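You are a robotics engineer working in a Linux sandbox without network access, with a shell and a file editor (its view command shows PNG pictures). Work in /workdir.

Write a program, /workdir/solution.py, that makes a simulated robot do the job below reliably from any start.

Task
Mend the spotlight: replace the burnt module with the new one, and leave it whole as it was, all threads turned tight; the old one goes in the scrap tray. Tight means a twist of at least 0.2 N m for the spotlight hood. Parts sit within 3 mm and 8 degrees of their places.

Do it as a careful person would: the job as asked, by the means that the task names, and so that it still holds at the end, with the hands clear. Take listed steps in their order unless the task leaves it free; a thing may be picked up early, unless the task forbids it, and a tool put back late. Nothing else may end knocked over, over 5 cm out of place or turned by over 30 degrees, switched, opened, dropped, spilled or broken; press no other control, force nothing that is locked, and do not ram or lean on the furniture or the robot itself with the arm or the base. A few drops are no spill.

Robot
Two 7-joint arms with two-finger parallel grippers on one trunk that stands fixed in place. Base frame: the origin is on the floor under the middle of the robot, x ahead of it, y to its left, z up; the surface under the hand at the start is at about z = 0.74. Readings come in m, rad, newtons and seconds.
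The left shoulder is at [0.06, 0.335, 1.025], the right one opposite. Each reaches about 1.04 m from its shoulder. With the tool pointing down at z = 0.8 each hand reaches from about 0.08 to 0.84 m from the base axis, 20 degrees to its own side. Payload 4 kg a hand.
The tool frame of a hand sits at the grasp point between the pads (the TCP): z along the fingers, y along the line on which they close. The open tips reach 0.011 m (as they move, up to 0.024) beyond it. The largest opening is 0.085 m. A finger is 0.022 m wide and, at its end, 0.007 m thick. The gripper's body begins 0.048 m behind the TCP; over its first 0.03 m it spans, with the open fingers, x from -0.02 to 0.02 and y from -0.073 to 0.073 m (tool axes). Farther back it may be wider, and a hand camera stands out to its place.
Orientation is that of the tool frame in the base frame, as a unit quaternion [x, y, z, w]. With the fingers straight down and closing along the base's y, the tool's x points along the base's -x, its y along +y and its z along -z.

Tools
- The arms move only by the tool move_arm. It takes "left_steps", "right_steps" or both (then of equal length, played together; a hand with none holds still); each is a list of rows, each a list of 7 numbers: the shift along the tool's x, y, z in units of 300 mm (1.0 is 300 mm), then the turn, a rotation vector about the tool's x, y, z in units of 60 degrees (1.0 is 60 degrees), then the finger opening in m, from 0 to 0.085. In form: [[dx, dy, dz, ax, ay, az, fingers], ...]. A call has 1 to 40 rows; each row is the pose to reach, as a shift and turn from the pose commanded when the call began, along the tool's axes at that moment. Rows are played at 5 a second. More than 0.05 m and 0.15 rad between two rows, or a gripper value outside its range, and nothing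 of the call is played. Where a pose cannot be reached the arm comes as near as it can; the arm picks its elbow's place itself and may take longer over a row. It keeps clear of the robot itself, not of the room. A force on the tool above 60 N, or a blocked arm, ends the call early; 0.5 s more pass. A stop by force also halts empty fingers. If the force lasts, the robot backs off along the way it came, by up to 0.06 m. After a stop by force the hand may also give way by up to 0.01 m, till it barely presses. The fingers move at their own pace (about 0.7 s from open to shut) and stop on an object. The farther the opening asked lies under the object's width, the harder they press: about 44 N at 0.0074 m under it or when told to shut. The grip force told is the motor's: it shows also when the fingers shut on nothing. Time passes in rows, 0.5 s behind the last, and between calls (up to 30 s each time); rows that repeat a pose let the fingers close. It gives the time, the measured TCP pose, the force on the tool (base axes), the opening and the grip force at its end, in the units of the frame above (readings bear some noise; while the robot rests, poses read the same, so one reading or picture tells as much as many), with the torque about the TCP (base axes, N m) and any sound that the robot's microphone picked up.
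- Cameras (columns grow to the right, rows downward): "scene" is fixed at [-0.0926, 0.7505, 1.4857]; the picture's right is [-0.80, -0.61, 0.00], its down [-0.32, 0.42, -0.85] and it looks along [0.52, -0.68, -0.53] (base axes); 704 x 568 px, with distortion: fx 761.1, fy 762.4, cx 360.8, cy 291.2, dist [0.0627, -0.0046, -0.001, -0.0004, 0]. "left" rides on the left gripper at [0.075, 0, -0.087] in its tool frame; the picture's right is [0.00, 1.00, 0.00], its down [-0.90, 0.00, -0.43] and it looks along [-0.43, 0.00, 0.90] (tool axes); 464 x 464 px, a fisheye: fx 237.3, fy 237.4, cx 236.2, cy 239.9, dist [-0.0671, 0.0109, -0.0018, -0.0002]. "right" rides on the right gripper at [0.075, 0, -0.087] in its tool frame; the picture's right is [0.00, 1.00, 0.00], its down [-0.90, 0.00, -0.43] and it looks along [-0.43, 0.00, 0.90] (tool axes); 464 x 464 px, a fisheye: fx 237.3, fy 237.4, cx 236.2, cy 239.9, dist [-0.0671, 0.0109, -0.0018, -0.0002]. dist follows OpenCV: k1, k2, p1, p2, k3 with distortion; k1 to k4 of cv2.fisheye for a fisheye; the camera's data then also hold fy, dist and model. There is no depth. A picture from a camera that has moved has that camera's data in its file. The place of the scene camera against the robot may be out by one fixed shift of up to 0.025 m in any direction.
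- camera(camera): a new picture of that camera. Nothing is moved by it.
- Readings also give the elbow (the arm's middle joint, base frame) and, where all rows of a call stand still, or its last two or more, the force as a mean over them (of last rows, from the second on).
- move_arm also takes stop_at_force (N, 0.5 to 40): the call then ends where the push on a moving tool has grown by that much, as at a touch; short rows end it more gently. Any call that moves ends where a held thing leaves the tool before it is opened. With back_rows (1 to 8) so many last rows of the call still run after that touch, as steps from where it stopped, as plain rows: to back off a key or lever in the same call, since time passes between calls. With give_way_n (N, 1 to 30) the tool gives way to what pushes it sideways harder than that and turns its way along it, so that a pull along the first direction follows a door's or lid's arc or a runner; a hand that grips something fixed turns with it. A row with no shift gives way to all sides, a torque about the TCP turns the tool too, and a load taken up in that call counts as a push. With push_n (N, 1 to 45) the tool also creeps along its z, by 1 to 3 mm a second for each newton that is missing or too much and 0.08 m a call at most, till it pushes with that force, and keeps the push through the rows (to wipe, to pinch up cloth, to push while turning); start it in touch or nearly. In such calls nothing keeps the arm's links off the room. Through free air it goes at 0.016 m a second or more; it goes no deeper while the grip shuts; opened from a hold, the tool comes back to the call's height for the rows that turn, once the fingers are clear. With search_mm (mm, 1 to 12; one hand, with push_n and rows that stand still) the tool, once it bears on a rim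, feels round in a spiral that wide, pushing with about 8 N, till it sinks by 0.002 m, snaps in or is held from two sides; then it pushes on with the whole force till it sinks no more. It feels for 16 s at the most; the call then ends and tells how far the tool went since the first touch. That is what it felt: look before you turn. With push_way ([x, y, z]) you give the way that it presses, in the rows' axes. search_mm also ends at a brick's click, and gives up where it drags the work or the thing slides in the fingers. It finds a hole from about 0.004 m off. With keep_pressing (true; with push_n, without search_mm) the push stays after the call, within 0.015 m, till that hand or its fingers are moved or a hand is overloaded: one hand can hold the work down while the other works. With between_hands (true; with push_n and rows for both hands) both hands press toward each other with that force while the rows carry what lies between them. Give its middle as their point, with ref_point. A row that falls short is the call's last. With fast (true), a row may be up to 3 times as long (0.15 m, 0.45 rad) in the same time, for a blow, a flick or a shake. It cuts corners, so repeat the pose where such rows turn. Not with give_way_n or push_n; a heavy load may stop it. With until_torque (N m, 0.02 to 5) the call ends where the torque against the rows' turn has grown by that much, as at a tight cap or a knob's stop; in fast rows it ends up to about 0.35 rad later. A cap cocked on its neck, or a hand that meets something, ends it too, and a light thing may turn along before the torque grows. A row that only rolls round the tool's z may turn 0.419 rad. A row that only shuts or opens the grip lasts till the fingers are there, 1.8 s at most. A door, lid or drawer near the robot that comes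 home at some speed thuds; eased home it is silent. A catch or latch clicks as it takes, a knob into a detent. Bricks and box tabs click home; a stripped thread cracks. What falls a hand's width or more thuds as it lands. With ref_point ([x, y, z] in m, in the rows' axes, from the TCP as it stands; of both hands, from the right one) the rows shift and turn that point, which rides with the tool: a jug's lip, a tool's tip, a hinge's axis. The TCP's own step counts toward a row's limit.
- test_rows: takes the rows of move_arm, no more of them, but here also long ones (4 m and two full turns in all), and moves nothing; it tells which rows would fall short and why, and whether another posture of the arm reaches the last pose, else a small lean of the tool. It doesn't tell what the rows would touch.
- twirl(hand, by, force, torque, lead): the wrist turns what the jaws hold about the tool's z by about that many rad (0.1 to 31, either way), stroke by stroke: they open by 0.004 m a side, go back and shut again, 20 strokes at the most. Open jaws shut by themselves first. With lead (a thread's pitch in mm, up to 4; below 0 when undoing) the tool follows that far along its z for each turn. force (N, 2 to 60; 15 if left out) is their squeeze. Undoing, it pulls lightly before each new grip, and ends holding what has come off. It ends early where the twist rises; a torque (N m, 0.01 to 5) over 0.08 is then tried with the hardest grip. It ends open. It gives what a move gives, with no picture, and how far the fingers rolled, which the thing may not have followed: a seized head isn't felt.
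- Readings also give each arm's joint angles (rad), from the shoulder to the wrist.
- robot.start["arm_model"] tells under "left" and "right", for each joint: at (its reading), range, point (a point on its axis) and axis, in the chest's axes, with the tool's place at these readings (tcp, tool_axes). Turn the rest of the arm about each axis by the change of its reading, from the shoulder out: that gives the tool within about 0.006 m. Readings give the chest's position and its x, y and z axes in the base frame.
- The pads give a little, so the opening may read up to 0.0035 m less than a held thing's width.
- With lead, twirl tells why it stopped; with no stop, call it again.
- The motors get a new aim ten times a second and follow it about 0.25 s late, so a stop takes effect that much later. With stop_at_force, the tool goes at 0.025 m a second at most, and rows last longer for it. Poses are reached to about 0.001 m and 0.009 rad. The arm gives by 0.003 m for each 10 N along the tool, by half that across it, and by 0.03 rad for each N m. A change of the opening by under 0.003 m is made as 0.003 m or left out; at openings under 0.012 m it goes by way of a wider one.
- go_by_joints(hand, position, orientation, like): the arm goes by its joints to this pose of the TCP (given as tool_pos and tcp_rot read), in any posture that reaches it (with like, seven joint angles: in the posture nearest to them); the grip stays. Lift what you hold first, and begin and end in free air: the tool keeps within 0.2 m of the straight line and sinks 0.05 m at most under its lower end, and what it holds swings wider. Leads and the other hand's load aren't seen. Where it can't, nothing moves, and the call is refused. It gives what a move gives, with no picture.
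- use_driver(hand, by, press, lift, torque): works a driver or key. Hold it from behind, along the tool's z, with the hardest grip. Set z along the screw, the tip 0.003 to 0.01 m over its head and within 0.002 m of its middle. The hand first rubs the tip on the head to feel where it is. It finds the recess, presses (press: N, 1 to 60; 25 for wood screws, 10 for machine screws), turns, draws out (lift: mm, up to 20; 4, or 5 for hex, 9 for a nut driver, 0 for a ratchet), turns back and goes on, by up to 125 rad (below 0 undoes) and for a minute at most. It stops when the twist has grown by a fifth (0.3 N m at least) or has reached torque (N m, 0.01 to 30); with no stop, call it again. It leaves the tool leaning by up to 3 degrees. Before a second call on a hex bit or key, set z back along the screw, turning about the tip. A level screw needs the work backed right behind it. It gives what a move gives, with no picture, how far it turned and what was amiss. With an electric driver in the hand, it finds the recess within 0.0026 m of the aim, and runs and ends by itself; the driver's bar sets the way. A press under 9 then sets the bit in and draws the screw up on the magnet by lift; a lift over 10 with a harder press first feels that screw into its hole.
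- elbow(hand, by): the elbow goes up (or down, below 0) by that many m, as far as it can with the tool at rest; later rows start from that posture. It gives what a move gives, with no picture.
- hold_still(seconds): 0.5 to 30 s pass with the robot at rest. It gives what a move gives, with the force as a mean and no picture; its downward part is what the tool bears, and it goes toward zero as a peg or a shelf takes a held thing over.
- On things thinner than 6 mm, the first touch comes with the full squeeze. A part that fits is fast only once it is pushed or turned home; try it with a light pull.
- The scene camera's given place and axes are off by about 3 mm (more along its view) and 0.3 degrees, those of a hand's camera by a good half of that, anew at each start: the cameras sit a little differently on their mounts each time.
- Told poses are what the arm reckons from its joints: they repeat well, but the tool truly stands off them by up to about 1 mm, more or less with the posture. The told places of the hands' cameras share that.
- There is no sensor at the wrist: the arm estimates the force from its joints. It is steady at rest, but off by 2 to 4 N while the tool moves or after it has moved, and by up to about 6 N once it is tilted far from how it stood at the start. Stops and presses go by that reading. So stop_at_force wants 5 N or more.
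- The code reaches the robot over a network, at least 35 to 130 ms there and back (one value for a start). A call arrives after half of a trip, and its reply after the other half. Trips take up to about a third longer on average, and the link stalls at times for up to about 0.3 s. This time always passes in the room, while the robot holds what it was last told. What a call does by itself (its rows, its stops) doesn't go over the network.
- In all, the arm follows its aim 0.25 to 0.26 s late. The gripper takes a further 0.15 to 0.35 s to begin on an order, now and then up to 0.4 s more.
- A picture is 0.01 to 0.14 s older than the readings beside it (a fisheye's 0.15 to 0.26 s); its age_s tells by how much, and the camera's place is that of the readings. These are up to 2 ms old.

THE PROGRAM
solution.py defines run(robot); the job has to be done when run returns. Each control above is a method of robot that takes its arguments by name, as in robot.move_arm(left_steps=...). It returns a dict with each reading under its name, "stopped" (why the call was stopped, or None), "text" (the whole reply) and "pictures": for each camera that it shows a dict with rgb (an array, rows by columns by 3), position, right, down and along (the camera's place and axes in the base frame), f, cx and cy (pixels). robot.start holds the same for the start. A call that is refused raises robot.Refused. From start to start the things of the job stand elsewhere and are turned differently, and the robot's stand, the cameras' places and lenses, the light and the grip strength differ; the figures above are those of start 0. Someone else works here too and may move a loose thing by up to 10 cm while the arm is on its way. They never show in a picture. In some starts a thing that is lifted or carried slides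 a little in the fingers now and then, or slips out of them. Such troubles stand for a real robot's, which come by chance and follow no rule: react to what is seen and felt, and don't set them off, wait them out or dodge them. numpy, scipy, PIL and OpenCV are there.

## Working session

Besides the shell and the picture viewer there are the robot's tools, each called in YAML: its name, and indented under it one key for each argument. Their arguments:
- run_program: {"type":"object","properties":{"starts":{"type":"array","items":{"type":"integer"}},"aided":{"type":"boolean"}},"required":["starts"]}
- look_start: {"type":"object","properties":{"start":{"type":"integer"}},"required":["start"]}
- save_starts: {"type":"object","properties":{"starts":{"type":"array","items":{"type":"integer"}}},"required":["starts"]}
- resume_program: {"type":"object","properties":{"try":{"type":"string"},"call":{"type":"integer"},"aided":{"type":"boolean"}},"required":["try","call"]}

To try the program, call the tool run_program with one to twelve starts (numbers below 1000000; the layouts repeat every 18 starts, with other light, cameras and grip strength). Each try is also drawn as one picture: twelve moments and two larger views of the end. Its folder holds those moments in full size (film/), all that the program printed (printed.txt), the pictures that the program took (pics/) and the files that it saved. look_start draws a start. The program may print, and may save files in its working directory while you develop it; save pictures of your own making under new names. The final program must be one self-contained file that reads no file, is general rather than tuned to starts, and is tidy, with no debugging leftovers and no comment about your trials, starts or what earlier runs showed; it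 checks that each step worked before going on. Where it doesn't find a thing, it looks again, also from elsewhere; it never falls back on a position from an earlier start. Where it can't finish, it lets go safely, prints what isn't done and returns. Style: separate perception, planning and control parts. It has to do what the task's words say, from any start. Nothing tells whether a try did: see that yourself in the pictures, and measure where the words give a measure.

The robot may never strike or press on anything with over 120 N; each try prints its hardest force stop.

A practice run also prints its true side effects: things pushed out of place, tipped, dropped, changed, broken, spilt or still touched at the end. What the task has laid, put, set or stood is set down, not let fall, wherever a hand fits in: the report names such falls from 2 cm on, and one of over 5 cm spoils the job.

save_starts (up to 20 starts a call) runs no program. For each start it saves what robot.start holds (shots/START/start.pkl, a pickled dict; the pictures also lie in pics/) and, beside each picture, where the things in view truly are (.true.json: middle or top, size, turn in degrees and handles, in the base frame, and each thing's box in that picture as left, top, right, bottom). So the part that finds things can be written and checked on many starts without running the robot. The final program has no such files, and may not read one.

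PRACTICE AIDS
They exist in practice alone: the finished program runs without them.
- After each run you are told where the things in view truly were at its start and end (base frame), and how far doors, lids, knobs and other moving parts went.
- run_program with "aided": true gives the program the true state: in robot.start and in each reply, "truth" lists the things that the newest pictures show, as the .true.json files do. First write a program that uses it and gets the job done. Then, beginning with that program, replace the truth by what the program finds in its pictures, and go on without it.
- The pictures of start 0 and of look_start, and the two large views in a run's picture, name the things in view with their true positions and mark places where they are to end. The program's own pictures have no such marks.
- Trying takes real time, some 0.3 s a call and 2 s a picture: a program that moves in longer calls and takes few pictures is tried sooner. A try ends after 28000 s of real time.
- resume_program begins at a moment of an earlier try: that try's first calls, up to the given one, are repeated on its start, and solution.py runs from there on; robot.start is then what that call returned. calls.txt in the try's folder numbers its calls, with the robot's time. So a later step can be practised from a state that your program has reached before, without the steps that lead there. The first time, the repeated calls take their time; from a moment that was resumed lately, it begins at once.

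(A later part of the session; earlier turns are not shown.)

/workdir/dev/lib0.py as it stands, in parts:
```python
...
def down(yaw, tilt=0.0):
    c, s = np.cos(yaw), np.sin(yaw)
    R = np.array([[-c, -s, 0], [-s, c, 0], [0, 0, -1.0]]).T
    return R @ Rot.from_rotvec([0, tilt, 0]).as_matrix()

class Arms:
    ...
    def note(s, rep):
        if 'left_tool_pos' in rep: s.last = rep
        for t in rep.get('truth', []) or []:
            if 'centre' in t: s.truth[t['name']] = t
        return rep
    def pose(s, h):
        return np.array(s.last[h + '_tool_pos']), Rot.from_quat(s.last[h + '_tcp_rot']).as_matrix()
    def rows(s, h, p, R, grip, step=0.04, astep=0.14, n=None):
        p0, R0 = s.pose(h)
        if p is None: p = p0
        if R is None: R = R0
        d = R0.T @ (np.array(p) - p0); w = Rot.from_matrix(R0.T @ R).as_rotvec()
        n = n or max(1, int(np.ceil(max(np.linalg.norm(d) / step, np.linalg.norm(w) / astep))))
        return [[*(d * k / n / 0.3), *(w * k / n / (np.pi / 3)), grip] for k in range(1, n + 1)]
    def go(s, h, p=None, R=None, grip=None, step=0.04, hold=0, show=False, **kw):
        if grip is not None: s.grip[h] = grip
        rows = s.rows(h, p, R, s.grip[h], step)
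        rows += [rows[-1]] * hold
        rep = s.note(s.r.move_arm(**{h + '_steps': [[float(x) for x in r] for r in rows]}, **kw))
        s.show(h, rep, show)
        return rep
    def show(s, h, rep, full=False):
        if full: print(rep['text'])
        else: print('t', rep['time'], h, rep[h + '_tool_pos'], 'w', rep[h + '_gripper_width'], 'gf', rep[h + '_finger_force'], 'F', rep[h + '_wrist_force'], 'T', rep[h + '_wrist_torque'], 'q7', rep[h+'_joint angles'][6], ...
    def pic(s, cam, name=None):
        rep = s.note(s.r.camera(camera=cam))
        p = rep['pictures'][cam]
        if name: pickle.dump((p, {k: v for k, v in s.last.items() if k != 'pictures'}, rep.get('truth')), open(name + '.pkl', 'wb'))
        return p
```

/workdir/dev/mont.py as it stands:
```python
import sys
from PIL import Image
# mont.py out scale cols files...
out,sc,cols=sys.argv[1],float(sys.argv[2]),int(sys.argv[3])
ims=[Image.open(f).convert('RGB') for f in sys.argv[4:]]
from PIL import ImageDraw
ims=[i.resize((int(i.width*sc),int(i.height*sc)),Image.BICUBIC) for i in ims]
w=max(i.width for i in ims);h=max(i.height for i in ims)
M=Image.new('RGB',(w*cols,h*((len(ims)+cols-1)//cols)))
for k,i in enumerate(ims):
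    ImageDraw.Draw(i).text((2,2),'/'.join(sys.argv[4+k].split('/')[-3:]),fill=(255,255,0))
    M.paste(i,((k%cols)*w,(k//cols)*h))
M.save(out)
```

View /tmp/a.png

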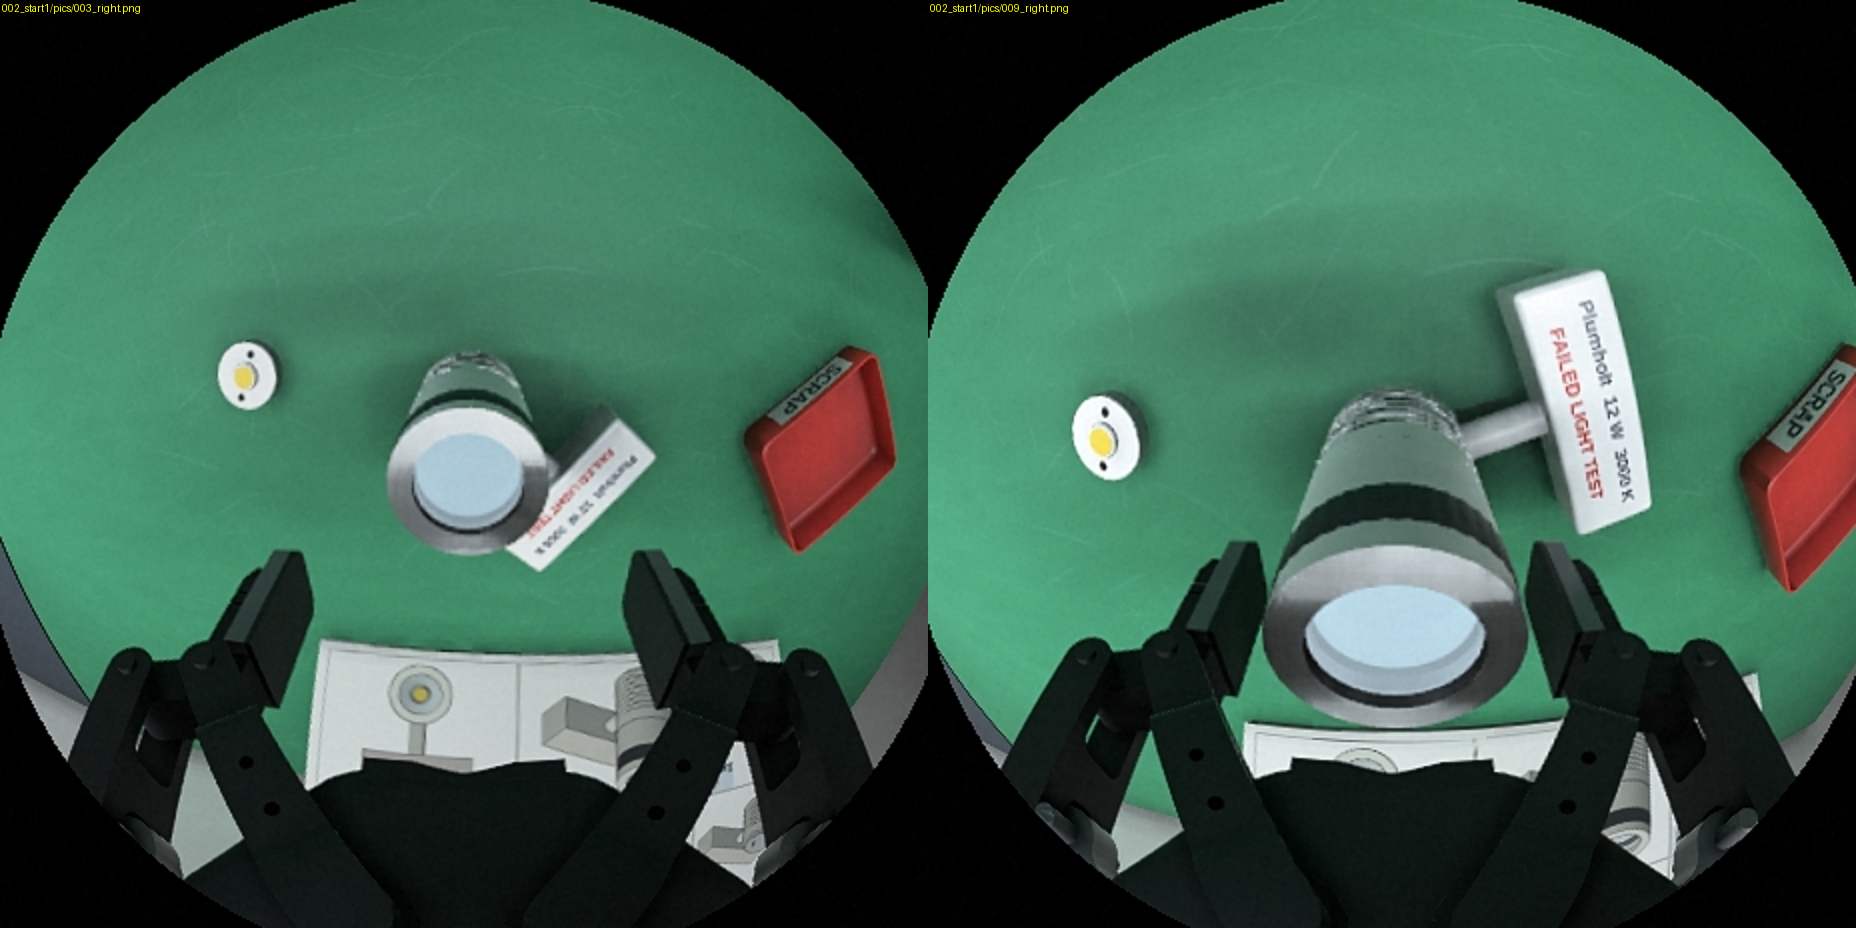

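```bash
cd /workdir; cat > dev/vis0.py <<'E'
import numpy as np, cv2, json
from PIL import Image
class Cam:
    def __init__(s,p):
        s.rgb=p['rgb']; s.pos=np.array(p['position'],float)
        A=np.array([p['right'],p['down'],p['along']],float)
        u,_,vt=np.linalg.svd(A); s.A=u@vt
        s.f=np.array([p['f'],p.get('fy',p['f'])]); s.c=np.array([p['cx'],p['cy']]); s.k=np.array(p['dist'],float); s.fish=p['model']=='fisheye'
    def proj(s,P):
        q=(np.asarray(P,float)-s.pos)@s.A.T
        if s.fish:
            r=np.hypot(q[...,0],q[...,1])+1e-12; t=np.arctan2(r,q[...,2]); t2=t*t
            d=t*(1+t2*(s.k[0]+t2*(s.k[1]+t2*(s.k[2]+t2*s.k[3]))))
            return q[...,:2]*(d/r)[...,None]*s.f+s.c
        x,y=q[...,0]/q[...,2],q[...,1]/q[...,2]; r2=x*x+y*y; k1,k2,p1,p2,k3=s.k
        g=1+r2*(k1+r2*(k2+r2*k3))
        return np.stack([x*g+2*p1*x*y+p2*(r2+2*x*x),y*g+p1*(r2+2*y*y)+2*p2*x*y],-1)*s.f+s.c
    def ray(s,uv):
        m=(np.asarray(uv,float)-s.c)/s.f
        if s.fish:
            d=np.linalg.norm(m,axis=-1)+1e-12; t=d.copy()
            for _ in range(15):
                t2=t*t; t=d/(1+t2*(s.k[0]+t2*(s.k[1]+t2*(s.k[2]+t2*s.k[3]))))
            q=np.concatenate([m*(np.sin(t)/d)[...,None],np.cos(t)[...,None]],-1)
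        else:
            K=np.array([[s.f[0],0,s.c[0]],[0,s.f[1],s.c[1]],[0,0,1]])
            n=cv2.undistortPoints(np.asarray(uv,float).reshape(-1,1,2),K,s.k).reshape(m.shape)
            q=np.concatenate([n,np.ones(n.shape[:-1]+(1,))],-1)
        return q@s.A
    def hit(s,uv,z):
        r=s.ray(uv); return s.pos+r*((z-s.pos[2])/r[...,2])[...,None]
    def ortho(s,c,z,half,res):
        n=int(round(2*half/res)); g=(np.arange(n)-(n-1)/2)*res
        X,Y=np.meshgrid(c[0]-g,c[1]-g,indexing='ij')
        uv=s.proj(np.stack([X,Y,np.full_like(X,z)],-1)).astype(np.float32)
        return cv2.remap(s.rgb,uv[...,0],uv[...,1],cv2.INTER_CUBIC)
def load(path):
    p=json.load(open(path[:-4]+'.json')); p['rgb']=np.array(Image.open(path).convert('RGB')); return Cam(p)
E
python3 - <<'E'
import sys; sys.path.insert(0,'dev')
from vis0 import *
c=load('runs/002_start1/pics/009_right.png')
ax=np.array([0.563,0.022]); th=np.radians(18+90); d=np.array([np.cos(th),np.sin(th)]); n=np.array([-d[1],d[0]])
pts=np.array([[1515-928,293],[1604-928,270],[1652-928,508],[1583-928,535]])/2
for z in (0.77,0.775,0.78):
    P=c.hit(pts,z)[:,:2]-ax
    print(z,np.round(P@d,4),np.round(P@n,4))
print(np.round((c.hit(np.array([[1497-928,290],[1552-928,490]])/2,0.74)[:,:2]-ax)@np.array([d,n]).T,4))
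E
```

```text
0.77 [0.061  0.096  0.0955 0.0611] [ 0.0501  0.049  -0.0533 -0.0525]
0.775 [0.0599 0.0938 0.0933 0.0601] [ 0.0508  0.0497 -0.0493 -0.0485]
0.78 [0.0589 0.0916 0.0911 0.059 ] [ 0.0515  0.0504 -0.0454 -0.0446]
[[ 0.0609  0.0496]
 [ 0.0575 -0.0445]]
```

```bash
cd /workdir; cat > solution.py <<'E'
import sys; sys.path.insert(0,'/workdir/dev')
from lib0 import *
def run(robot):
    a=Arms(robot)
    c=np.array(a.truth['spotlight hood']['centre']); th=np.radians(a.truth['spotlight body']['yaw']+90)
    d=np.array([np.cos(th),np.sin(th),0]); n=np.array([-d[1],d[0],0])
    R=down(th-np.pi/2,-np.radians(35))
    p=c+0.078*d+0.032*n; p[2]=0.762
    pre=p-0.08*R[:,2]
    rep=robot.test_rows(left_steps=[[float(x) for x in r] for r in a.rows('left',pre,R,0.055)]); print(rep)
    a.go('left',pre+[0,0,0.06],R,0.055,show=True)
    a.go('left',pre,R,0.055)
    a.pic('left')
    a.go('left',p,R,0.055,step=0.02,hold=1)
    a.pic('left')
    a.go('left',p,R,0.0,hold=3)
    a.pic('left')
    Rw=down(np.radians(30))
    a.go('right',[c[0],c[1],0.92],Rw,show=True)
    a.go('right',[c[0],c[1],0.84],Rw,hold=1)
    a.pic('right'); a.pic('scene'); a.pic('left')
    for k in range(3):
        rep=a.note(robot.twirl(hand='right',by=-3.14,force=40,lead=-1.5)); print(rep['text'])
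        a.pic('left'); a.pic('scene')
        print([(n,t['centre'],t['yaw']) for n,t in a.truth.items()])
E
```

```text
(no output)
```

run_program:
  starts: [1]
  aided: true

```text
start 1: the program ran to its end; ended at 106 s after 22 calls; force stops 0; side effects: spot body is still touched; picture: runs/003_start1/film.png
truly, at the start (base frame, m): spotlight body middle [0.584, 0.048, 0.777], turned -39.0 degrees; module middle [0.541, -0.113, 0.747], turned -22.0 degrees; spotlight lens middle [0.563, 0.022, 0.844], turned -39.0 degrees; spotlight hood middle [0.563, 0.022, 0.827], turned -39.0 degrees; scrap tray top [0.582, 0.285, 0.744], turned -52.0 degrees; scrap tray middle [0.582, 0.285, 0.756], turned -52.0 degrees; leaflet middle [0.865, 0.103, 0.873], turned -94.0 degrees
truly, at the end (base frame, m): spotlight body middle [0.584, 0.048, 0.778], turned -39.0 degrees; module middle [0.541, -0.113, 0.747], turned -22.0 degrees; spotlight lens middle [0.563, 0.022, 0.844], turned -39.0 degrees; spotlight hood middle [0.563, 0.022, 0.831], turned 141.0 degrees; scrap tray middle [0.582, 0.285, 0.756], turned -52.0 degrees; leaflet middle [0.865, 0.103, 0.873], turned -94.0 degrees
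, [0.541, -0.113, 0.747], -22.0), ('spotlight lens', [0.563, 0.022, 0.844], -39.0), ('spotlight hood', [0.563, 0.022, 0.829], 142.0), ('scrap tray', [0.582, 0.285, 0.756], -52.0), ('leaflet', [0.865, 0.103, 0.873], -94.0)]
time: 74.3
left_tool_pos: [0.5875, 0.1031, 0.7648]
left_tcp_rot: [0.32, 0.898, -0.101, 0.285]
left_wrist_force: [0.3, 0.6, 2.1]
left_mean force: [0.33, 0.7, 2.04]
left_wrist_torque: [-0.14, 0.15, -0.15]
left_gripper_width: 0.036
left_finger_force: 28.1
left_joint angles: [0.314, 0.808, 0.045, 2.005, 0.806, -0.356, 2.683]
left_elbow: [0.351, 0.241, 1.315]
right_tool_pos: [0.5634, 0.0218, 0.844]
right_tcp_rot: [-0.261, 0.965, 0.001, 0.003]
right_wrist_force: [-0.2, 0.9, -0.5]
right_mean force: [-0.23, 0.87, -0.45]
right_wrist_torque: [-0.16, -0.06, 0.27]
right_gripper_width: 0.0721
right_finger_force: 0.1
right_joint angles: [0.312, 1.005, -0.703, 1.1, 0.62, 1.23, 2.698]
right_elbow: [0.398, -0.228, 1.2541]
chest position: [0.0001, 0.0002, 1.0249]
chest axes: [[1.0, 0.0, 0.0], [0.0, 1.0, 0.0], [0.0, 0.0, 1.0]]
fingers rolled: -3.142
strokes: 3
[('spotlight body', [0.584, 0.048, 0.778], -39.0), ('module', [0.541, -0.113, 0.747], -22.0), ('spotlight lens', [0.563, 0.022, 0.844], -39.0), ('spotlight hood', [0.563, 0.022, 0.83], -38.0), ('scrap tray', [0.582, 0.285, 0.756], -52.0), ('leaflet', [0.865, 0.103, 0.873], -94.0)]
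time: 105.9
left_tool_pos: [0.5874, 0.103, 0.7648]
left_tcp_rot: [0.319, 0.898, -0.101, 0.285]
left_wrist_force: [0.7, 1.6, 3.2]
left_mean force: [0.62, 0.99, 1.86]
left_wrist_torque: [-0.24, 0.4, -0.19]
left_gripper_width: 0.036
left_finger_force: 27.7
left_joint angles: [0.316, 0.808, 0.045, 2.005, 0.805, -0.354, 2.683]
left_elbow: [0.351, 0.241, 1.315]
right_tool_pos: [0.5636, 0.0216, 0.8457]
right_tcp_rot: [-0.26, 0.966, 0.003, -0.002]
right_wrist_force: [-0.3, 1.2, 0.9]
right_mean force: [-0.35, 1.28, 0.92]
right_wrist_torque: [-0.12, -0.14, 0.13]
right_gripper_width: 0.0724
right_finger_force: 0.1
right_joint angles: [0.311, 1.009, -0.71, 1.086, 0.614, 1.244, 2.705]
right_elbow: [0.3991, -0.229, 1.2519]
chest position: [0.0001, 0.0002, 1.0249]
chest axes: [[1.0, 0.0, 0.0], [0.0, 1.0, 0.0], [0.0, 0.0, 1.0]]
fingers rolled: -3.142
strokes: 3
[('spotlight body', [0.584, 0.048, 0.778], -39.0), ('module', [0.541, -0.113, 0.747], -22.0), ('spotlight lens', [0.563, 0.022, 0.844], -39.0), ('spotlight hood', [0.563, 0.022, 0.831], 141.0), ('scrap tray', [0.582, 0.285, 0.756], -52.0), ('leaflet', [0.865, 0.103, 0.873], -94.0)]
```

```bash
cd /workdir; cat runs/003_start1/calls.txt; grep -v "^left_\|^chest\|^right_" runs/003_start1/printed.txt | cut -c1-600; ls runs/003_start1/pics/*.png; python3 dev/mont.py /tmp/a.png 1.3 3 $(ls runs/003_start1/pics/*_left.png | tail -7 | head -5) $(ls runs/003_start1/pics/*_right.png | tail -1)
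```

```text
1 0.1 s test_rows
2 2.1 s move_arm
3 3.2 s move_arm
4 3.3 s camera
5 4.8 s move_arm
6 4.9 s camera
7 6.3 s move_arm
8 6.4 s camera
9 8.9 s move_arm
10 10.3 s move_arm
11 10.4 s camera
12 10.5 s camera
13 10.6 s camera
14 42.7 s twirl
15 42.8 s camera
16 42.9 s camera
17 74.3 s twirl
18 74.4 s camera
19 74.5 s camera
20 105.9 s twirl
21 106.0 s camera
22 106.1 s camera
{'stopped': None, 'text': 'every row is in reach', 'every row is in reach': '', 'truth': [{'name': 'spotlight body', 'centre': [0.584, 0.048, 0.777], 'size': [0.1, 0.125, 0.075], 'yaw': -39.0, 'tilt': 0, 'foot_top_z': [0.74, 0.815]}, {'name': 'module', 'centre': [0.541, -0.113, 0.747], 'size': [0.042, 0.042, 0.014], 'yaw': -22.0, 'tilt': 0, 'foot_top_z': [0.74, 0.754]}, {'name': 'spotlight lens', 'centre': [0.563, 0.022, 0.844], 'size': [0.047, 0.047, 0.012], 'yaw': -39.0, 'tilt': 0, 'foot_top_z': [0.837, 0.85]}, {'name': 'spotlight hood', 'centre': [0.563, 0.022, 0.827], 'size': [0.058, 0.058
time: 2.1
left joints allow a turn about the tool's z of: [0.873, -6.283]
t 3.2 left [0.5515, 0.1313, 0.8267] w 0.0552 gf 0.2 F [1.4, -0.3, 0.8] T [0.06, 0.33, 0.02] q7 2.613 None
t 4.8 left [0.5871, 0.1028, 0.7622] w 0.0552 gf 0.4 F [1.0, 0.1, 1.5] T [-0.17, 0.05, -0.07] q7 2.677 None
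t 6.3 left [0.5874, 0.1024, 0.7646] w 0.036 gf 27.7 F [-1.0, 0.7, 5.0] T [-0.18, 0.26, -0.03] q7 2.684 None
time: 8.9
right joints allow a turn about the tool's z of: [6.283, -0.349]
t 10.3 right [0.563, 0.0214, 0.839] w 0.0853 gf 0.0 F [-1.6, 0.4, 1.7] T [-0.04, -0.32, 0.2] q7 2.704 None
time: 42.7
fingers rolled: -3.142
strokes: 3
[('spotlight body', [0.584, 0.048, 0.778], -39.0), ('module', [0.541, -0.113, 0.747], -22.0), ('spotlight lens', [0.563, 0.022, 0.844], -39.0), ('spotlight hood', [0.563, 0.022, 0.829], 142.0), ('scrap tray', [0.582, 0.285, 0.756], -52.0), ('leaflet', [0.865, 0.103, 0.873], -94.0)]
time: 74.3
fingers rolled: -3.142
strokes: 3
[('spotlight body', [0.584, 0.048, 0.778], -39.0), ('module', [0.541, -0.113, 0.747], -22.0), ('spotlight lens', [0.563, 0.022, 0.844], -39.0), ('spotlight hood', [0.563, 0.022, 0.83], -38.0), ('scrap tray', [0.582, 0.285, 0.756], -52.0), ('leaflet', [0.865, 0.103, 0.873], -94.0)]
time: 105.9
fingers rolled: -3.142
strokes: 3
[('spotlight body', [0.584, 0.048, 0.778], -39.0), ('module', [0.541, -0.113, 0.747], -22.0), ('spotlight lens', [0.563, 0.022, 0.844], -39.0), ('spotlight hood', [0.563, 0.022, 0.831], 141.0), ('scrap tray', [0.582, 0.285, 0.756], -52.0), ('leaflet', [0.865, 0.103, 0.873], -94.0)]
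runs/003_start1/pics/000_left.png
runs/003_start1/pics/000_right.png
runs/003_start1/pics/000_scene.png
runs/003_start1/pics/004_left.png
runs/003_start1/pics/006_left.png
runs/003_start1/pics/009_left.png
runs/003_start1/pics/012_right.png
runs/003_start1/pics/013_scene.png
runs/003_start1/pics/014_left.png
runs/003_start1/pics/017_left.png
runs/003_start1/pics/018_scene.png
runs/003_start1/pics/021_left.png
runs/003_start1/pics/022_scene.png
runs/003_start1/pics/025_left.png
runs/003_start1/pics/026_scene.png
```

View /workdir/runs/003_start1/film.png

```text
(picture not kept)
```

View /tmp/a.png

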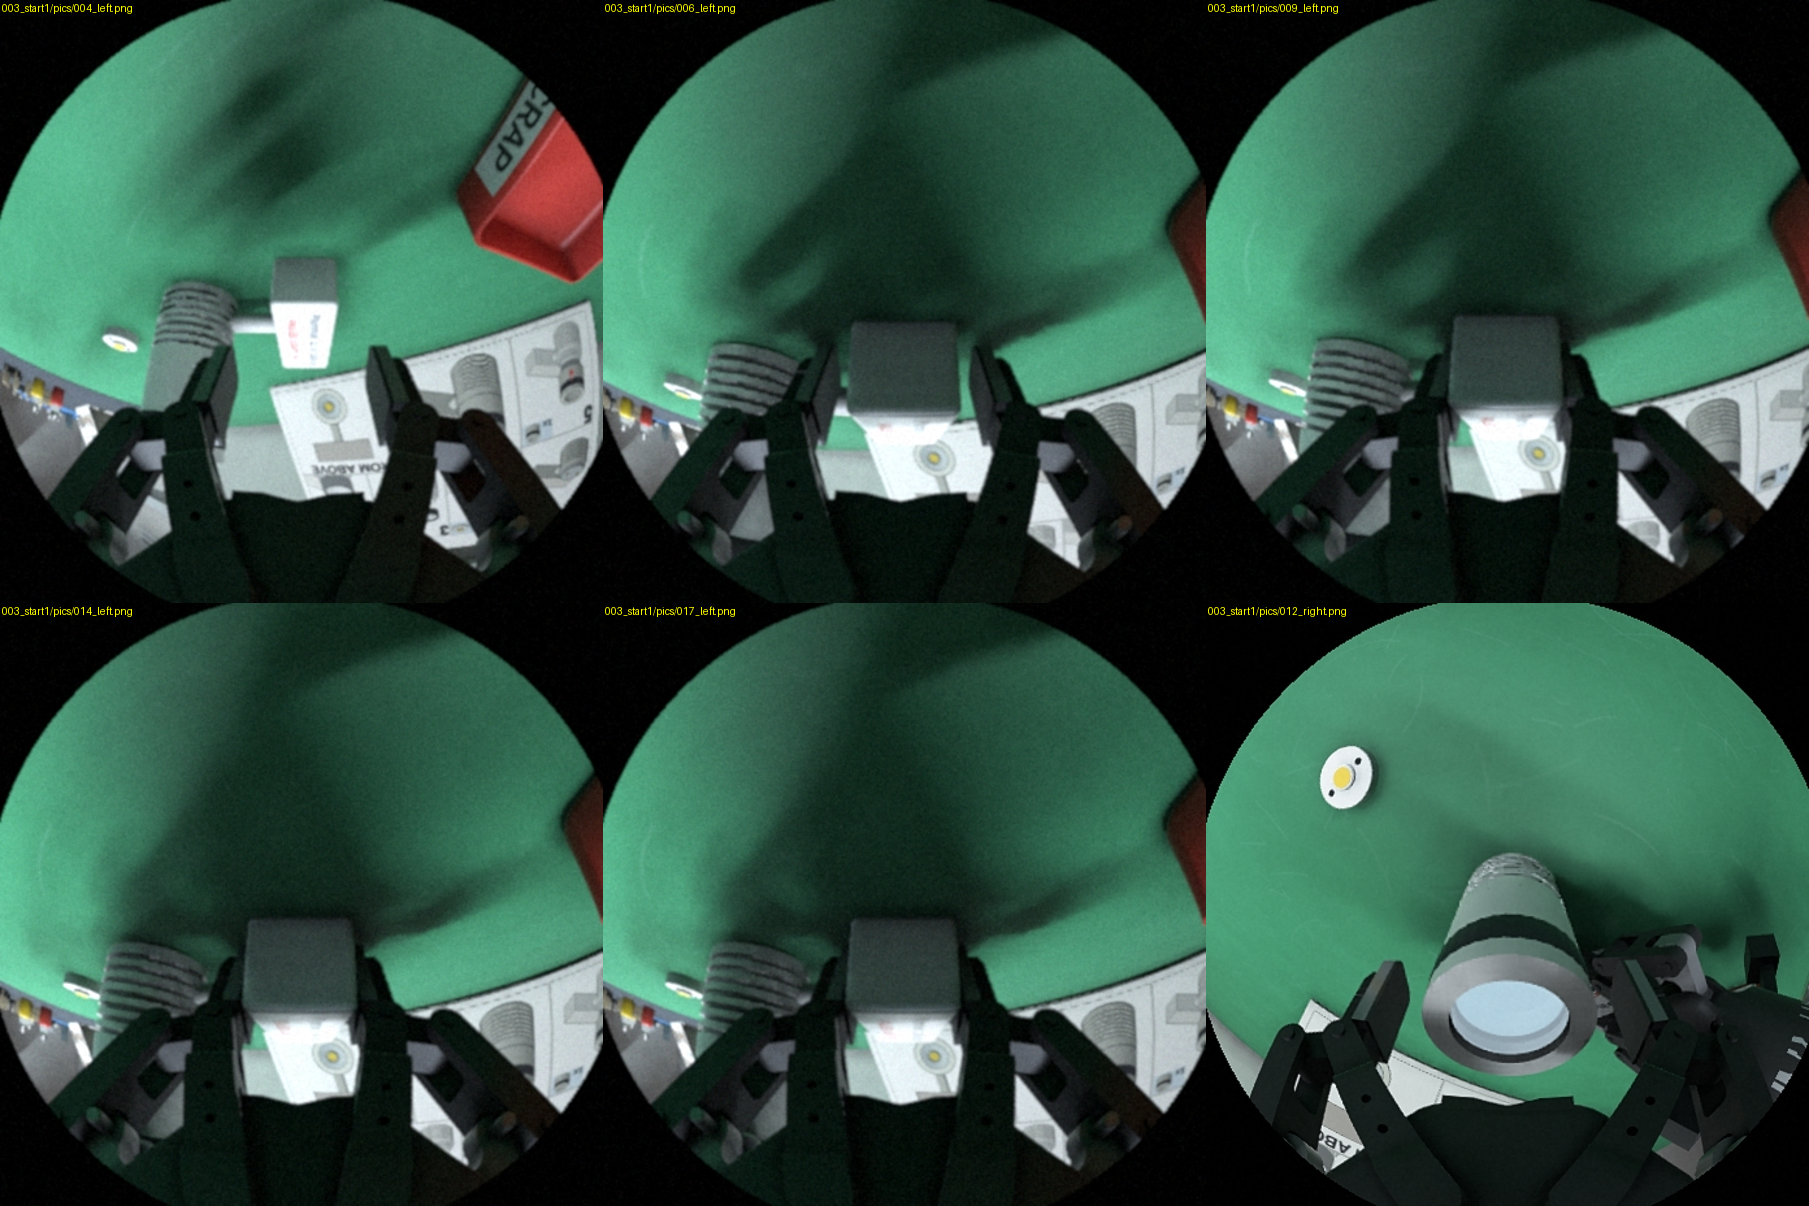

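```bash
cd /workdir; cat >> dev/lib0.py <<'E'
    def tr(s):
        print('   truth:', [(n.replace('spotlight ',''), t['centre'], t['yaw'], t['tilt']) for n, t in s.truth.items() if n not in ('leaflet','scrap tray')])
def extra(rep):
    print('   ', [l for l in rep['text'].split('\n') if not l.startswith(('left_','right_','chest','time'))])
E
cat > solution.py <<'E'
import sys; sys.path.insert(0,'/workdir/dev')
from lib0 import *
def run(robot):
    robot.start=robot.hold_still(seconds=0.5) if 'left_tool_pos' not in robot.start else robot.start
    a=Arms(robot); a.grip['left']=0.0
    for k in range(8):
        rep=a.note(robot.twirl(hand='right',by=-1.57,force=30,lead=-2.0)); a.show('right',rep); extra(rep)
        a.tr()
        if rep['right_gripper_width']<0.06: break
    a.grip['right']=0.05
    p,R=a.pose('right')
    a.go('right',p+[0,0,0.06],R,step=0.01,stop_at_force=10)
    a.pic('scene'); a.pic('right'); a.tr()
    print(a.truth)
E
```

```text
(no output)
```

resume_program:
  try: "runs/003_start1"
  call: 20
  aided: true

```text
start 1: the program ran to its end; ended at 255 s after 11 calls; force stops 0; side effects: spot body is still touched; spot hood is still touched; picture: runs/004_start1/film.png
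truly, at the start (base frame, m): spotlight body middle [0.584, 0.048, 0.777], turned -39.0 degrees; module middle [0.541, -0.113, 0.747], turned -22.0 degrees; spotlight lens middle [0.563, 0.022, 0.844], turned -39.0 degrees; spotlight hood middle [0.563, 0.022, 0.827], turned -39.0 degrees; scrap tray top [0.582, 0.285, 0.744], turned -52.0 degrees; scrap tray middle [0.582, 0.285, 0.756], turned -52.0 degrees; leaflet middle [0.865, 0.103, 0.873], turned -94.0 degrees
truly, at the end (base frame, m): spotlight body middle [0.584, 0.048, 0.778], turned -39.0 degrees; module middle [0.541, -0.113, 0.747], turned -22.0 degrees; reflector middle [0.563, 0.022, 0.83], turned -39.0 degrees; spotlight lens middle [0.563, 0.022, 0.844], turned -39.0 degrees; spotlight hood middle [0.564, 0.022, 0.886], turned 142.0 degrees; burnt module middle [0.563, 0.022, 0.815], turned -39.0 degrees; scrap tray top [0.582, 0.285, 0.744], turned -52.0 degrees; scrap tray middle [0.582, 0.285, 0.756], turned -52.0 degrees; leaflet middle [0.865, 0.103, 0.873], turned -94.0 degrees
0.584, 0.048, 0.778], -39.0, 0), ('module', [0.541, -0.113, 0.747], -22.0, 0), ('lens', [0.563, 0.022, 0.844], -39.0, 0), ('hood', [0.563, 0.022, 0.833], -39.0, 0)]
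t 237.4 right [0.5626, 0.0213, 0.8527] w 0.0721 gf 0.0 F [-2.6, 0.8, 0.5] T [-0.06, -0.43, 0.06] q7 2.225 None
    ['fingers rolled: -1.571', 'strokes: 2']
   truth: [('body', [0.584, 0.048, 0.778], -39.0, 0), ('module', [0.541, -0.113, 0.747], -22.0, 0), ('lens', [0.563, 0.022, 0.844], -39.0, 0), ('hood', [0.563, 0.022, 0.833], 51.0, 0)]
t 252.2 right [0.5627, 0.0213, 0.8532] w 0.0724 gf 0.1 F [0.7, 0.5, 0.6] T [-0.12, 0.12, 0.16] q7 2.702 None
    ['fingers rolled: -1.571', 'strokes: 2']
   truth: [('body', [0.584, 0.048, 0.778], -39.0, 0), ('module', [0.541, -0.113, 0.747], -22.0, 0), ('lens', [0.563, 0.022, 0.844], -39.0, 0), ('hood', [0.563, 0.022, 0.833], 142.0, 0)]
t 255.2 right [0.5624, 0.0218, 0.9136] w 0.058 gf 27.8 F [0.0, 0.5, -0.5] T [-0.04, -0.14, 0.03] q7 2.738 None
   truth: [('body', [0.584, 0.048, 0.778], -39.0, 0), ('module', [0.541, -0.113, 0.747], -22.0, 0), ('lens', [0.563, 0.022, 0.844], -39.0, 0), ('hood', [0.564, 0.022, 0.886], 142.0, 0), ('reflector', [0.563, 0.022, 0.83], -39.0, 0), ('burnt module', [0.563, 0.022, 0.815], -39.0, 0)]
{'spotlight body': {'name': 'spotlight body', 'centre': [0.584, 0.048, 0.778], 'size': [0.1, 0.125, 0.075], 'yaw': -39.0, 'tilt': 0, 'foot_top_z': [0.74, 0.815]}, 'module': {'name': 'module', 'centre': [0.541, -0.113, 0.747], 'size': [0.042, 0.042, 0.014], 'yaw': -22.0, 'tilt': 0, 'foot_top_z': [0.74, 0.754]}, 'spotlight lens': {'name': 'spotlight lens', 'centre': [0.563, 0.022, 0.844], 'size': [0.047, 0.047, 0.012], 'yaw': -39.0, 'tilt': 0, 'foot_top_z': [0.837, 0.85]}, 'spotlight hood': {'name': 'spotlight hood', 'centre': [0.564, 0.022, 0.886], 'size': [0.058, 0.058, 0.055], 'yaw': 142.0, 'tilt': 0, 'foot_top_z': [0.858, 0.914]}, 'scrap tray': {'name': 'scrap tray', 'centre': [0.582, 0.285, 0.756], 'size': [0.13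, 0.11, 0.032], 'yaw': -52.0, 'tilt': 0, 'foot_top_z': [0.74, 0.772]}, 'leaflet': {'name': 'leaflet', 'centre': [0.865, 0.103, 0.873], 'size': [0.42, 0.193, 0.265], 'yaw': -94.0, 'tilt': 0, 'foot_top_z': [0.74, 1.005]}, 'reflector': {'name': 'reflector', 'centre': [0.563, 0.022, 0.83], 'size': [0.047, 0.047, 0.022], 'yaw': -39.0, 'tilt': 0, 'foot_top_z': [0.819, 0.841]}, 'burnt module': {'name': 'burnt module', 'centre': [0.563, 0.022, 0.815], 'size': [0.042, 0.042, 0.014], 'yaw': -39.0, 'tilt': 0, 'foot_top_z': [0.808, 0.822]}}
```

```bash
cd /workdir; cat runs/004_start1/calls.txt | tail -14; cut -c1-330 runs/004_start1/printed.txt | sed "s/('body.*('hood'/('hood'/"; python3 dev/mont.py /tmp/a.png 1.6 2 $(ls runs/004_start1/pics/*.png | tail -2)
```

```text
18 74.4 s camera
19 74.5 s camera
20 105.9 s twirl
21 127.6 s twirl
22 142.4 s twirl
23 164.4 s twirl
24 179.6 s twirl
25 201.2 s twirl
26 215.8 s twirl
27 237.4 s twirl
28 252.2 s twirl
29 255.2 s move_arm
30 255.3 s camera
31 255.4 s camera
t 127.6 right [0.5623, 0.0214, 0.8469] w 0.0721 gf 0.1 F [0.1, 0.8, 1.2] T [-0.05, 0.02, 0.15] q7 2.236 None
    ['fingers rolled: -1.571', 'strokes: 2']
   truth: [('hood', [0.563, 0.022, 0.831], -129.0, 0)]
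t 142.4 right [0.5633, 0.0218, 0.8475] w 0.0721 gf 0.0 F [-0.6, 0.4, 1.0] T [-0.06, -0.01, 0.15] q7 2.705 None
    ['fingers rolled: -1.571', 'strokes: 2']
   truth: [('hood', [0.563, 0.022, 0.831], -39.0, 0)]
t 164.4 right [0.563, 0.0216, 0.8492] w 0.0721 gf 0.0 F [-0.9, 0.2, 1.0] T [-0.03, -0.13, 0.24] q7 2.236 None
    ['fingers rolled: -1.571', 'strokes: 2']
   truth: [('hood', [0.563, 0.022, 0.832], 51.0, 0)]
t 179.6 right [0.5632, 0.0215, 0.8498] w 0.0724 gf 0.0 F [-0.4, 1.5, 0.9] T [-0.29, -0.04, 0.25] q7 2.709 None
    ['fingers rolled: -1.571', 'strokes: 2']
   truth: [('hood', [0.563, 0.022, 0.832], 141.0, 0)]
t 201.2 right [0.5627, 0.0218, 0.851] w 0.0721 gf 0.0 F [0.0, 1.0, 1.0] T [-0.2, -0.02, 0.19] q7 2.232 None
    ['fingers rolled: -1.571', 'strokes: 2']
   truth: [('hood', [0.563, 0.022, 0.833], -129.0, 0)]
t 215.8 right [0.5621, 0.0215, 0.8521] w 0.0724 gf 0.1 F [-0.9, 2.2, 2.0] T [-0.41, -0.16, 0.2] q7 2.705 None
    ['fingers rolled: -1.571', 'strokes: 2']
   truth: [('hood', [0.563, 0.022, 0.833], -39.0, 0)]
t 237.4 right [0.5626, 0.0213, 0.8527] w 0.0721 gf 0.0 F [-2.6, 0.8, 0.5] T [-0.06, -0.43, 0.06] q7 2.225 None
    ['fingers rolled: -1.571', 'strokes: 2']
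   truth: [('hood', [0.563, 0.022, 0.833], 51.0, 0)]
t 252.2 right [0.5627, 0.0213, 0.8532] w 0.0724 gf 0.1 F [0.7, 0.5, 0.6] T [-0.12, 0.12, 0.16] q7 2.702 None
    ['fingers rolled: -1.571', 'strokes: 2']
   truth: [('hood', [0.563, 0.022, 0.833], 142.0, 0)]
t 255.2 right [0.5624, 0.0218, 0.9136] w 0.058 gf 27.8 F [0.0, 0.5, -0.5] T [-0.04, -0.14, 0.03] q7 2.738 None
   truth: [('hood', [0.564, 0.022, 0.886], 142.0, 0), ('reflector', [0.563, 0.022, 0.83], -39.0, 0), ('burnt module', [0.563, 0.022, 0.815], -39.0, 0)]
{'spotlight body': {'name': 'spotlight body', 'centre': [0.584, 0.048, 0.778], 'size': [0.1, 0.125, 0.075], 'yaw': -39.0, 'tilt': 0, 'foot_top_z': [0.74, 0.815]}, 'module': {'name': 'module', 'centre': [0.541, -0.113, 0.747], 'size': [0.042, 0.042, 0.014], 'yaw': -22.0, 'tilt': 0, 'foot_top_z': [0.74, 0.754]}, 'spotlight lens': 
```

View /tmp/a.png

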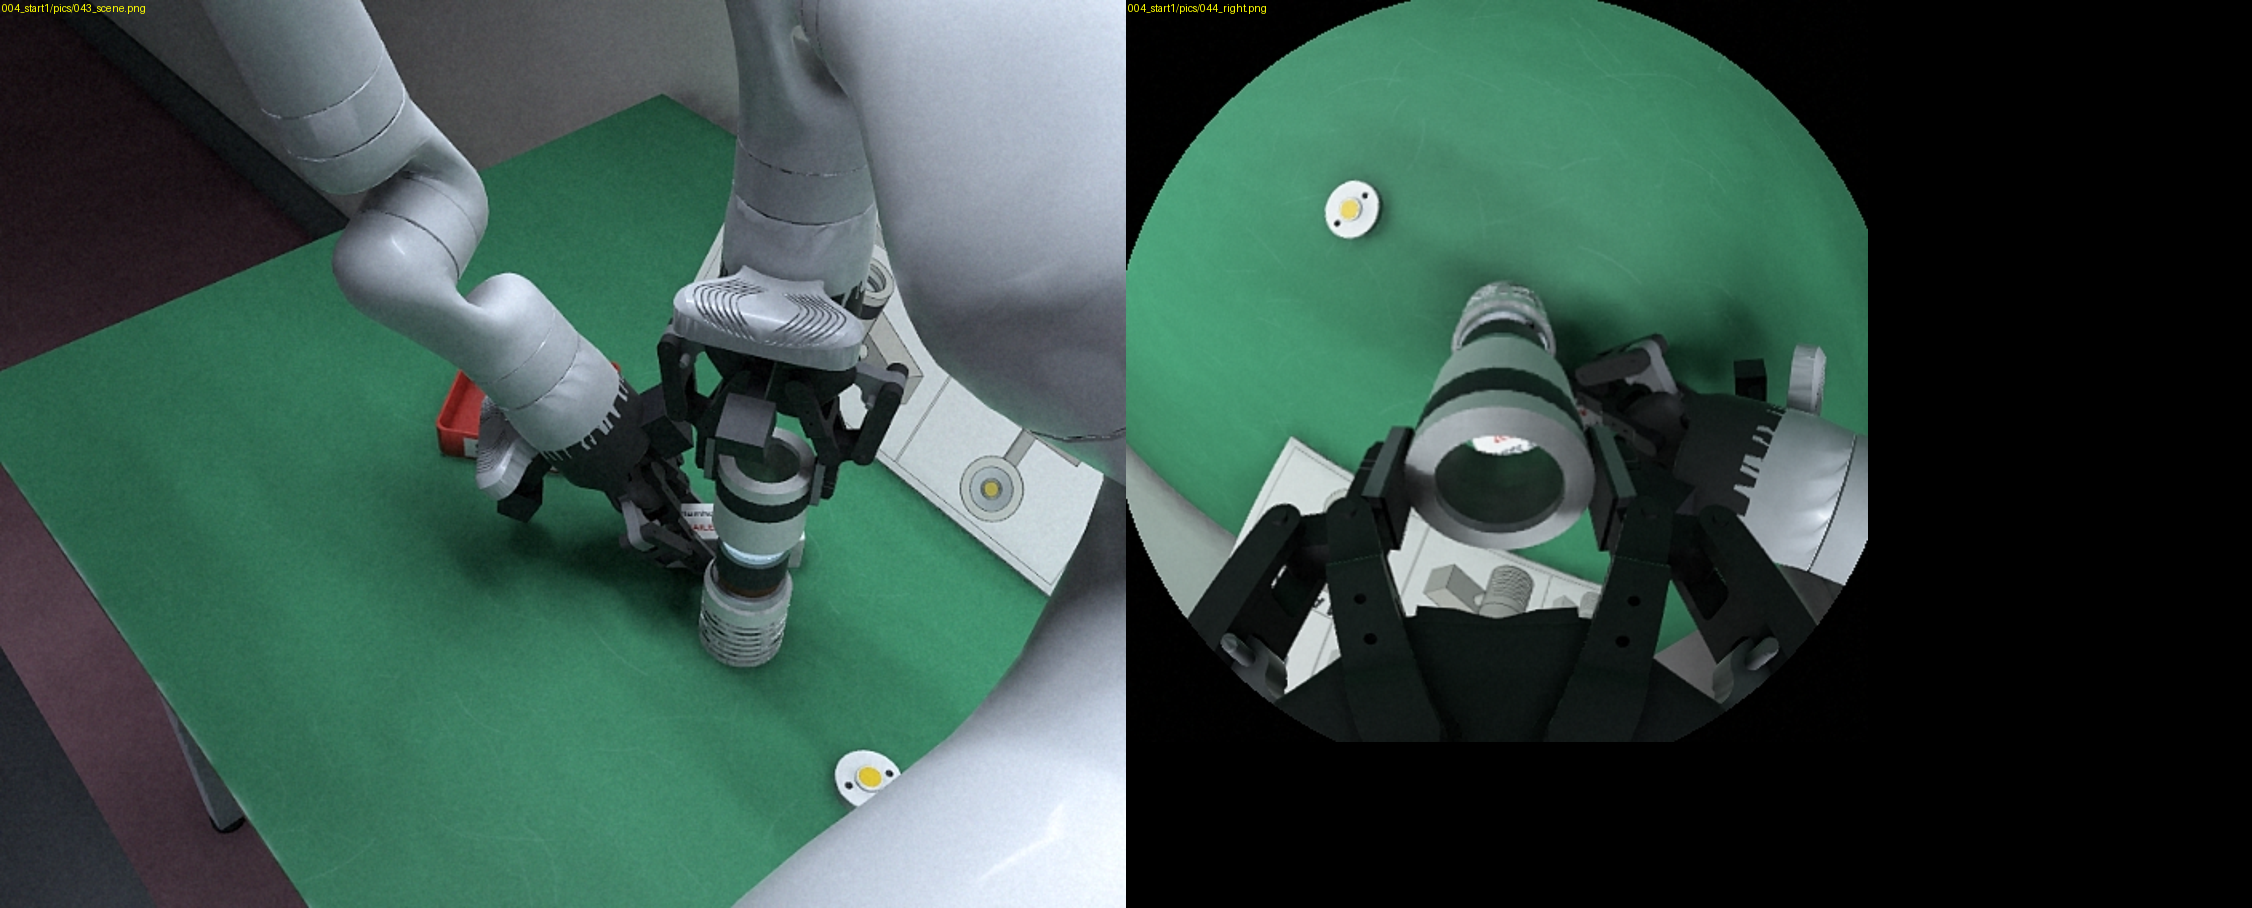

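```bash
cd /workdir; cat > solution.py <<'E'
import sys; sys.path.insert(0,'/workdir/dev')
from lib0 import *
def run(robot):
    a=Arms(robot); a.grip['left']=0.0; a.grip['right']=0.05
    c=np.array([0.563,0.022,0]); Z=np.array([0,0,1.0])
    p,R=a.pose('right')
    a.go('right',p+0.03*Z,R)
    hp=np.array([0.44,-0.2,0])
    a.go('right',hp+0.94*Z,R)
    a.go('right',hp+0.805*Z,R)
    a.go('right',hp+0.78*Z,R,step=0.003,stop_at_force=6); a.tr()
    a.go('right',None,None,0.085,hold=2)
    a.go('right',hp+0.9*Z,R); a.pic('right'); a.tr()
    a.go('right',c+0.92*Z,R); a.pic('right')
    a.go('right',c+0.88*Z,R); a.pic('right'); a.pic('scene')
    a.go('right',c+0.842*Z,R,0.065,hold=1); a.pic('right')
    a.go('right',None,None,0.04,hold=3); a.pic('right')
    a.go('right',c+0.87*Z,R,step=0.003,stop_at_force=10); a.pic('right'); a.pic('scene'); a.tr()
    a.go('right',c+0.92*Z,R)
    rp=np.array([0.44,-0.08,0])
    a.go('right',rp+0.92*Z,R)
    a.go('right',rp+0.775*Z,R)
    a.go('right',rp+0.75*Z,R,step=0.003,stop_at_force=6); a.tr()
    a.go('right',None,None,0.07,hold=2)
    a.go('right',rp+0.82*Z,R); a.pic('right'); a.tr()
    a.go('right',rp+0.92*Z,R)
    a.go('right',c+0.92*Z,R); a.pic('right')
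    a.go('right',c+0.86*Z,R); a.pic('right'); a.pic('scene')
    a.go('right',c+0.831*Z,R,0.06,hold=1); a.pic('right')
    a.go('right',None,None,0.034,hold=3); a.pic('right')
    for k in range(6):
        p,_=a.pose('right')
        a.go('right',p+0.002*Z,R,hold=2); a.tr()
    a.go('right',c+0.87*Z,R,step=0.003,stop_at_force=10); a.pic('right'); a.pic('scene'); a.tr()
E
```

```text
(no output)
```

resume_program:
  try: "runs/004_start1"
  call: 29
  aided: true

```text
start 1: the program ran to its end; ended at 299 s after 45 calls; force stops 0; side effects: spot body is still touched; spot burnt is still touched; picture: runs/005_start1/film.png
truly, at the start (base frame, m): spotlight body middle [0.584, 0.048, 0.777], turned -39.0 degrees; module middle [0.541, -0.113, 0.747], turned -22.0 degrees; spotlight lens middle [0.563, 0.022, 0.844], turned -39.0 degrees; spotlight hood middle [0.563, 0.022, 0.827], turned -39.0 degrees; scrap tray top [0.582, 0.285, 0.744], turned -52.0 degrees; scrap tray middle [0.582, 0.285, 0.756], turned -52.0 degrees; leaflet middle [0.865, 0.103, 0.873], turned -94.0 degrees
truly, at the end (base frame, m): spotlight body middle [0.584, 0.047, 0.778], turned -39.0 degrees; module middle [0.541, -0.113, 0.747], turned -22.0 degrees; reflector middle [0.439, -0.081, 0.751], turned -40.0 degrees; spotlight lens middle [0.439, -0.081, 0.765], turned -39.0 degrees; spotlight hood middle [0.442, -0.199, 0.767], turned 142.0 degrees; burnt module middle [0.561, 0.021, 0.854], turned -39.0 degrees; scrap tray middle [0.582, 0.285, 0.756], turned -52.0 degrees; leaflet middle [0.865, 0.103, 0.873], turned -94.0 degrees
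, 142.0, 0), ('reflector', [0.439, -0.081, 0.751], -40.0, 0), ('burnt module', [0.563, 0.021, 0.817], -39.0, 0)]
t 291.9 right [0.5638, 0.0219, 0.8345] w 0.042 gf 27.2 F [-1.8, 0.7, -0.2] T [-0.18, -0.33, 0.15] q7 2.67 None
   truth: [('body', [0.584, 0.048, 0.777], -39.0, 0), ('module', [0.541, -0.113, 0.747], -22.0, 0), ('lens', [0.439, -0.081, 0.765], -39.0, 0), ('hood', [0.442, -0.199, 0.767], 142.0, 0), ('reflector', [0.439, -0.081, 0.751], -40.0, 0), ('burnt module', [0.563, 0.021, 0.819], -39.0, 0)]
t 293.1 right [0.5637, 0.0219, 0.8364] w 0.042 gf 27.2 F [-0.2, 1.6, -0.6] T [-0.27, -0.01, 0.07] q7 2.672 None
   truth: [('body', [0.584, 0.048, 0.778], -39.0, 0), ('module', [0.541, -0.113, 0.747], -22.0, 0), ('lens', [0.439, -0.081, 0.765], -39.0, 0), ('hood', [0.442, -0.199, 0.767], 142.0, 0), ('reflector', [0.439, -0.081, 0.751], -40.0, 0), ('burnt module', [0.562, 0.021, 0.821], -39.0, 0)]
t 294.3 right [0.5635, 0.0221, 0.8388] w 0.042 gf 27.3 F [-1.7, 0.3, 1.0] T [0.03, -0.29, 0.11] q7 2.681 None
   truth: [('body', [0.584, 0.047, 0.778], -39.0, 0), ('module', [0.541, -0.113, 0.747], -22.0, 0), ('lens', [0.439, -0.081, 0.765], -39.0, 0), ('hood', [0.442, -0.199, 0.767], 142.0, 0), ('reflector', [0.439, -0.081, 0.751], -40.0, 0), ('burnt module', [0.562, 0.021, 0.823], -39.0, 0)]
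t 295.5 right [0.5636, 0.022, 0.8406] w 0.042 gf 27.0 F [-0.4, -0.4, -0.2] T [0.09, -0.14, 0.05] q7 2.674 None
   truth: [('body', [0.584, 0.047, 0.778], -39.0, 0), ('module', [0.541, -0.113, 0.747], -22.0, 0), ('lens', [0.439, -0.081, 0.765], -39.0, 0), ('hood', [0.442, -0.199, 0.767], 142.0, 0), ('reflector', [0.439, -0.081, 0.751], -40.0, 0), ('burnt module', [0.562, 0.021, 0.825], -39.0, 0)]
t 296.6 right [0.5636, 0.0221, 0.8425] w 0.042 gf 27.2 F [0.5, 0.4, 0.2] T [0.05, 0.1, 0.22] q7 2.674 None
   truth: [('body', [0.584, 0.047, 0.778], -39.0, 0), ('module', [0.541, -0.113, 0.747], -22.0, 0), ('lens', [0.439, -0.081, 0.765], -39.0, 0), ('hood', [0.442, -0.199, 0.767], 142.0, 0), ('reflector', [0.439, -0.081, 0.751], -40.0, 0), ('burnt module', [0.562, 0.021, 0.827], -39.0, 0)]
t 299.2 right [0.5623, 0.0221, 0.87] w 0.042 gf 27.7 F [-0.5, 0.4, 0.7] T [-0.09, -0.13, 0.16] q7 2.69 None
   truth: [('body', [0.584, 0.047, 0.778], -39.0, 0), ('module', [0.541, -0.113, 0.747], -22.0, 0), ('lens', [0.439, -0.081, 0.765], -39.0, 0), ('hood', [0.442, -0.199, 0.767], 142.0, 0), ('reflector', [0.439, -0.081, 0.751], -40.0, 0), ('burnt module', [0.561, 0.021, 0.854], -39.0, 0)]
```

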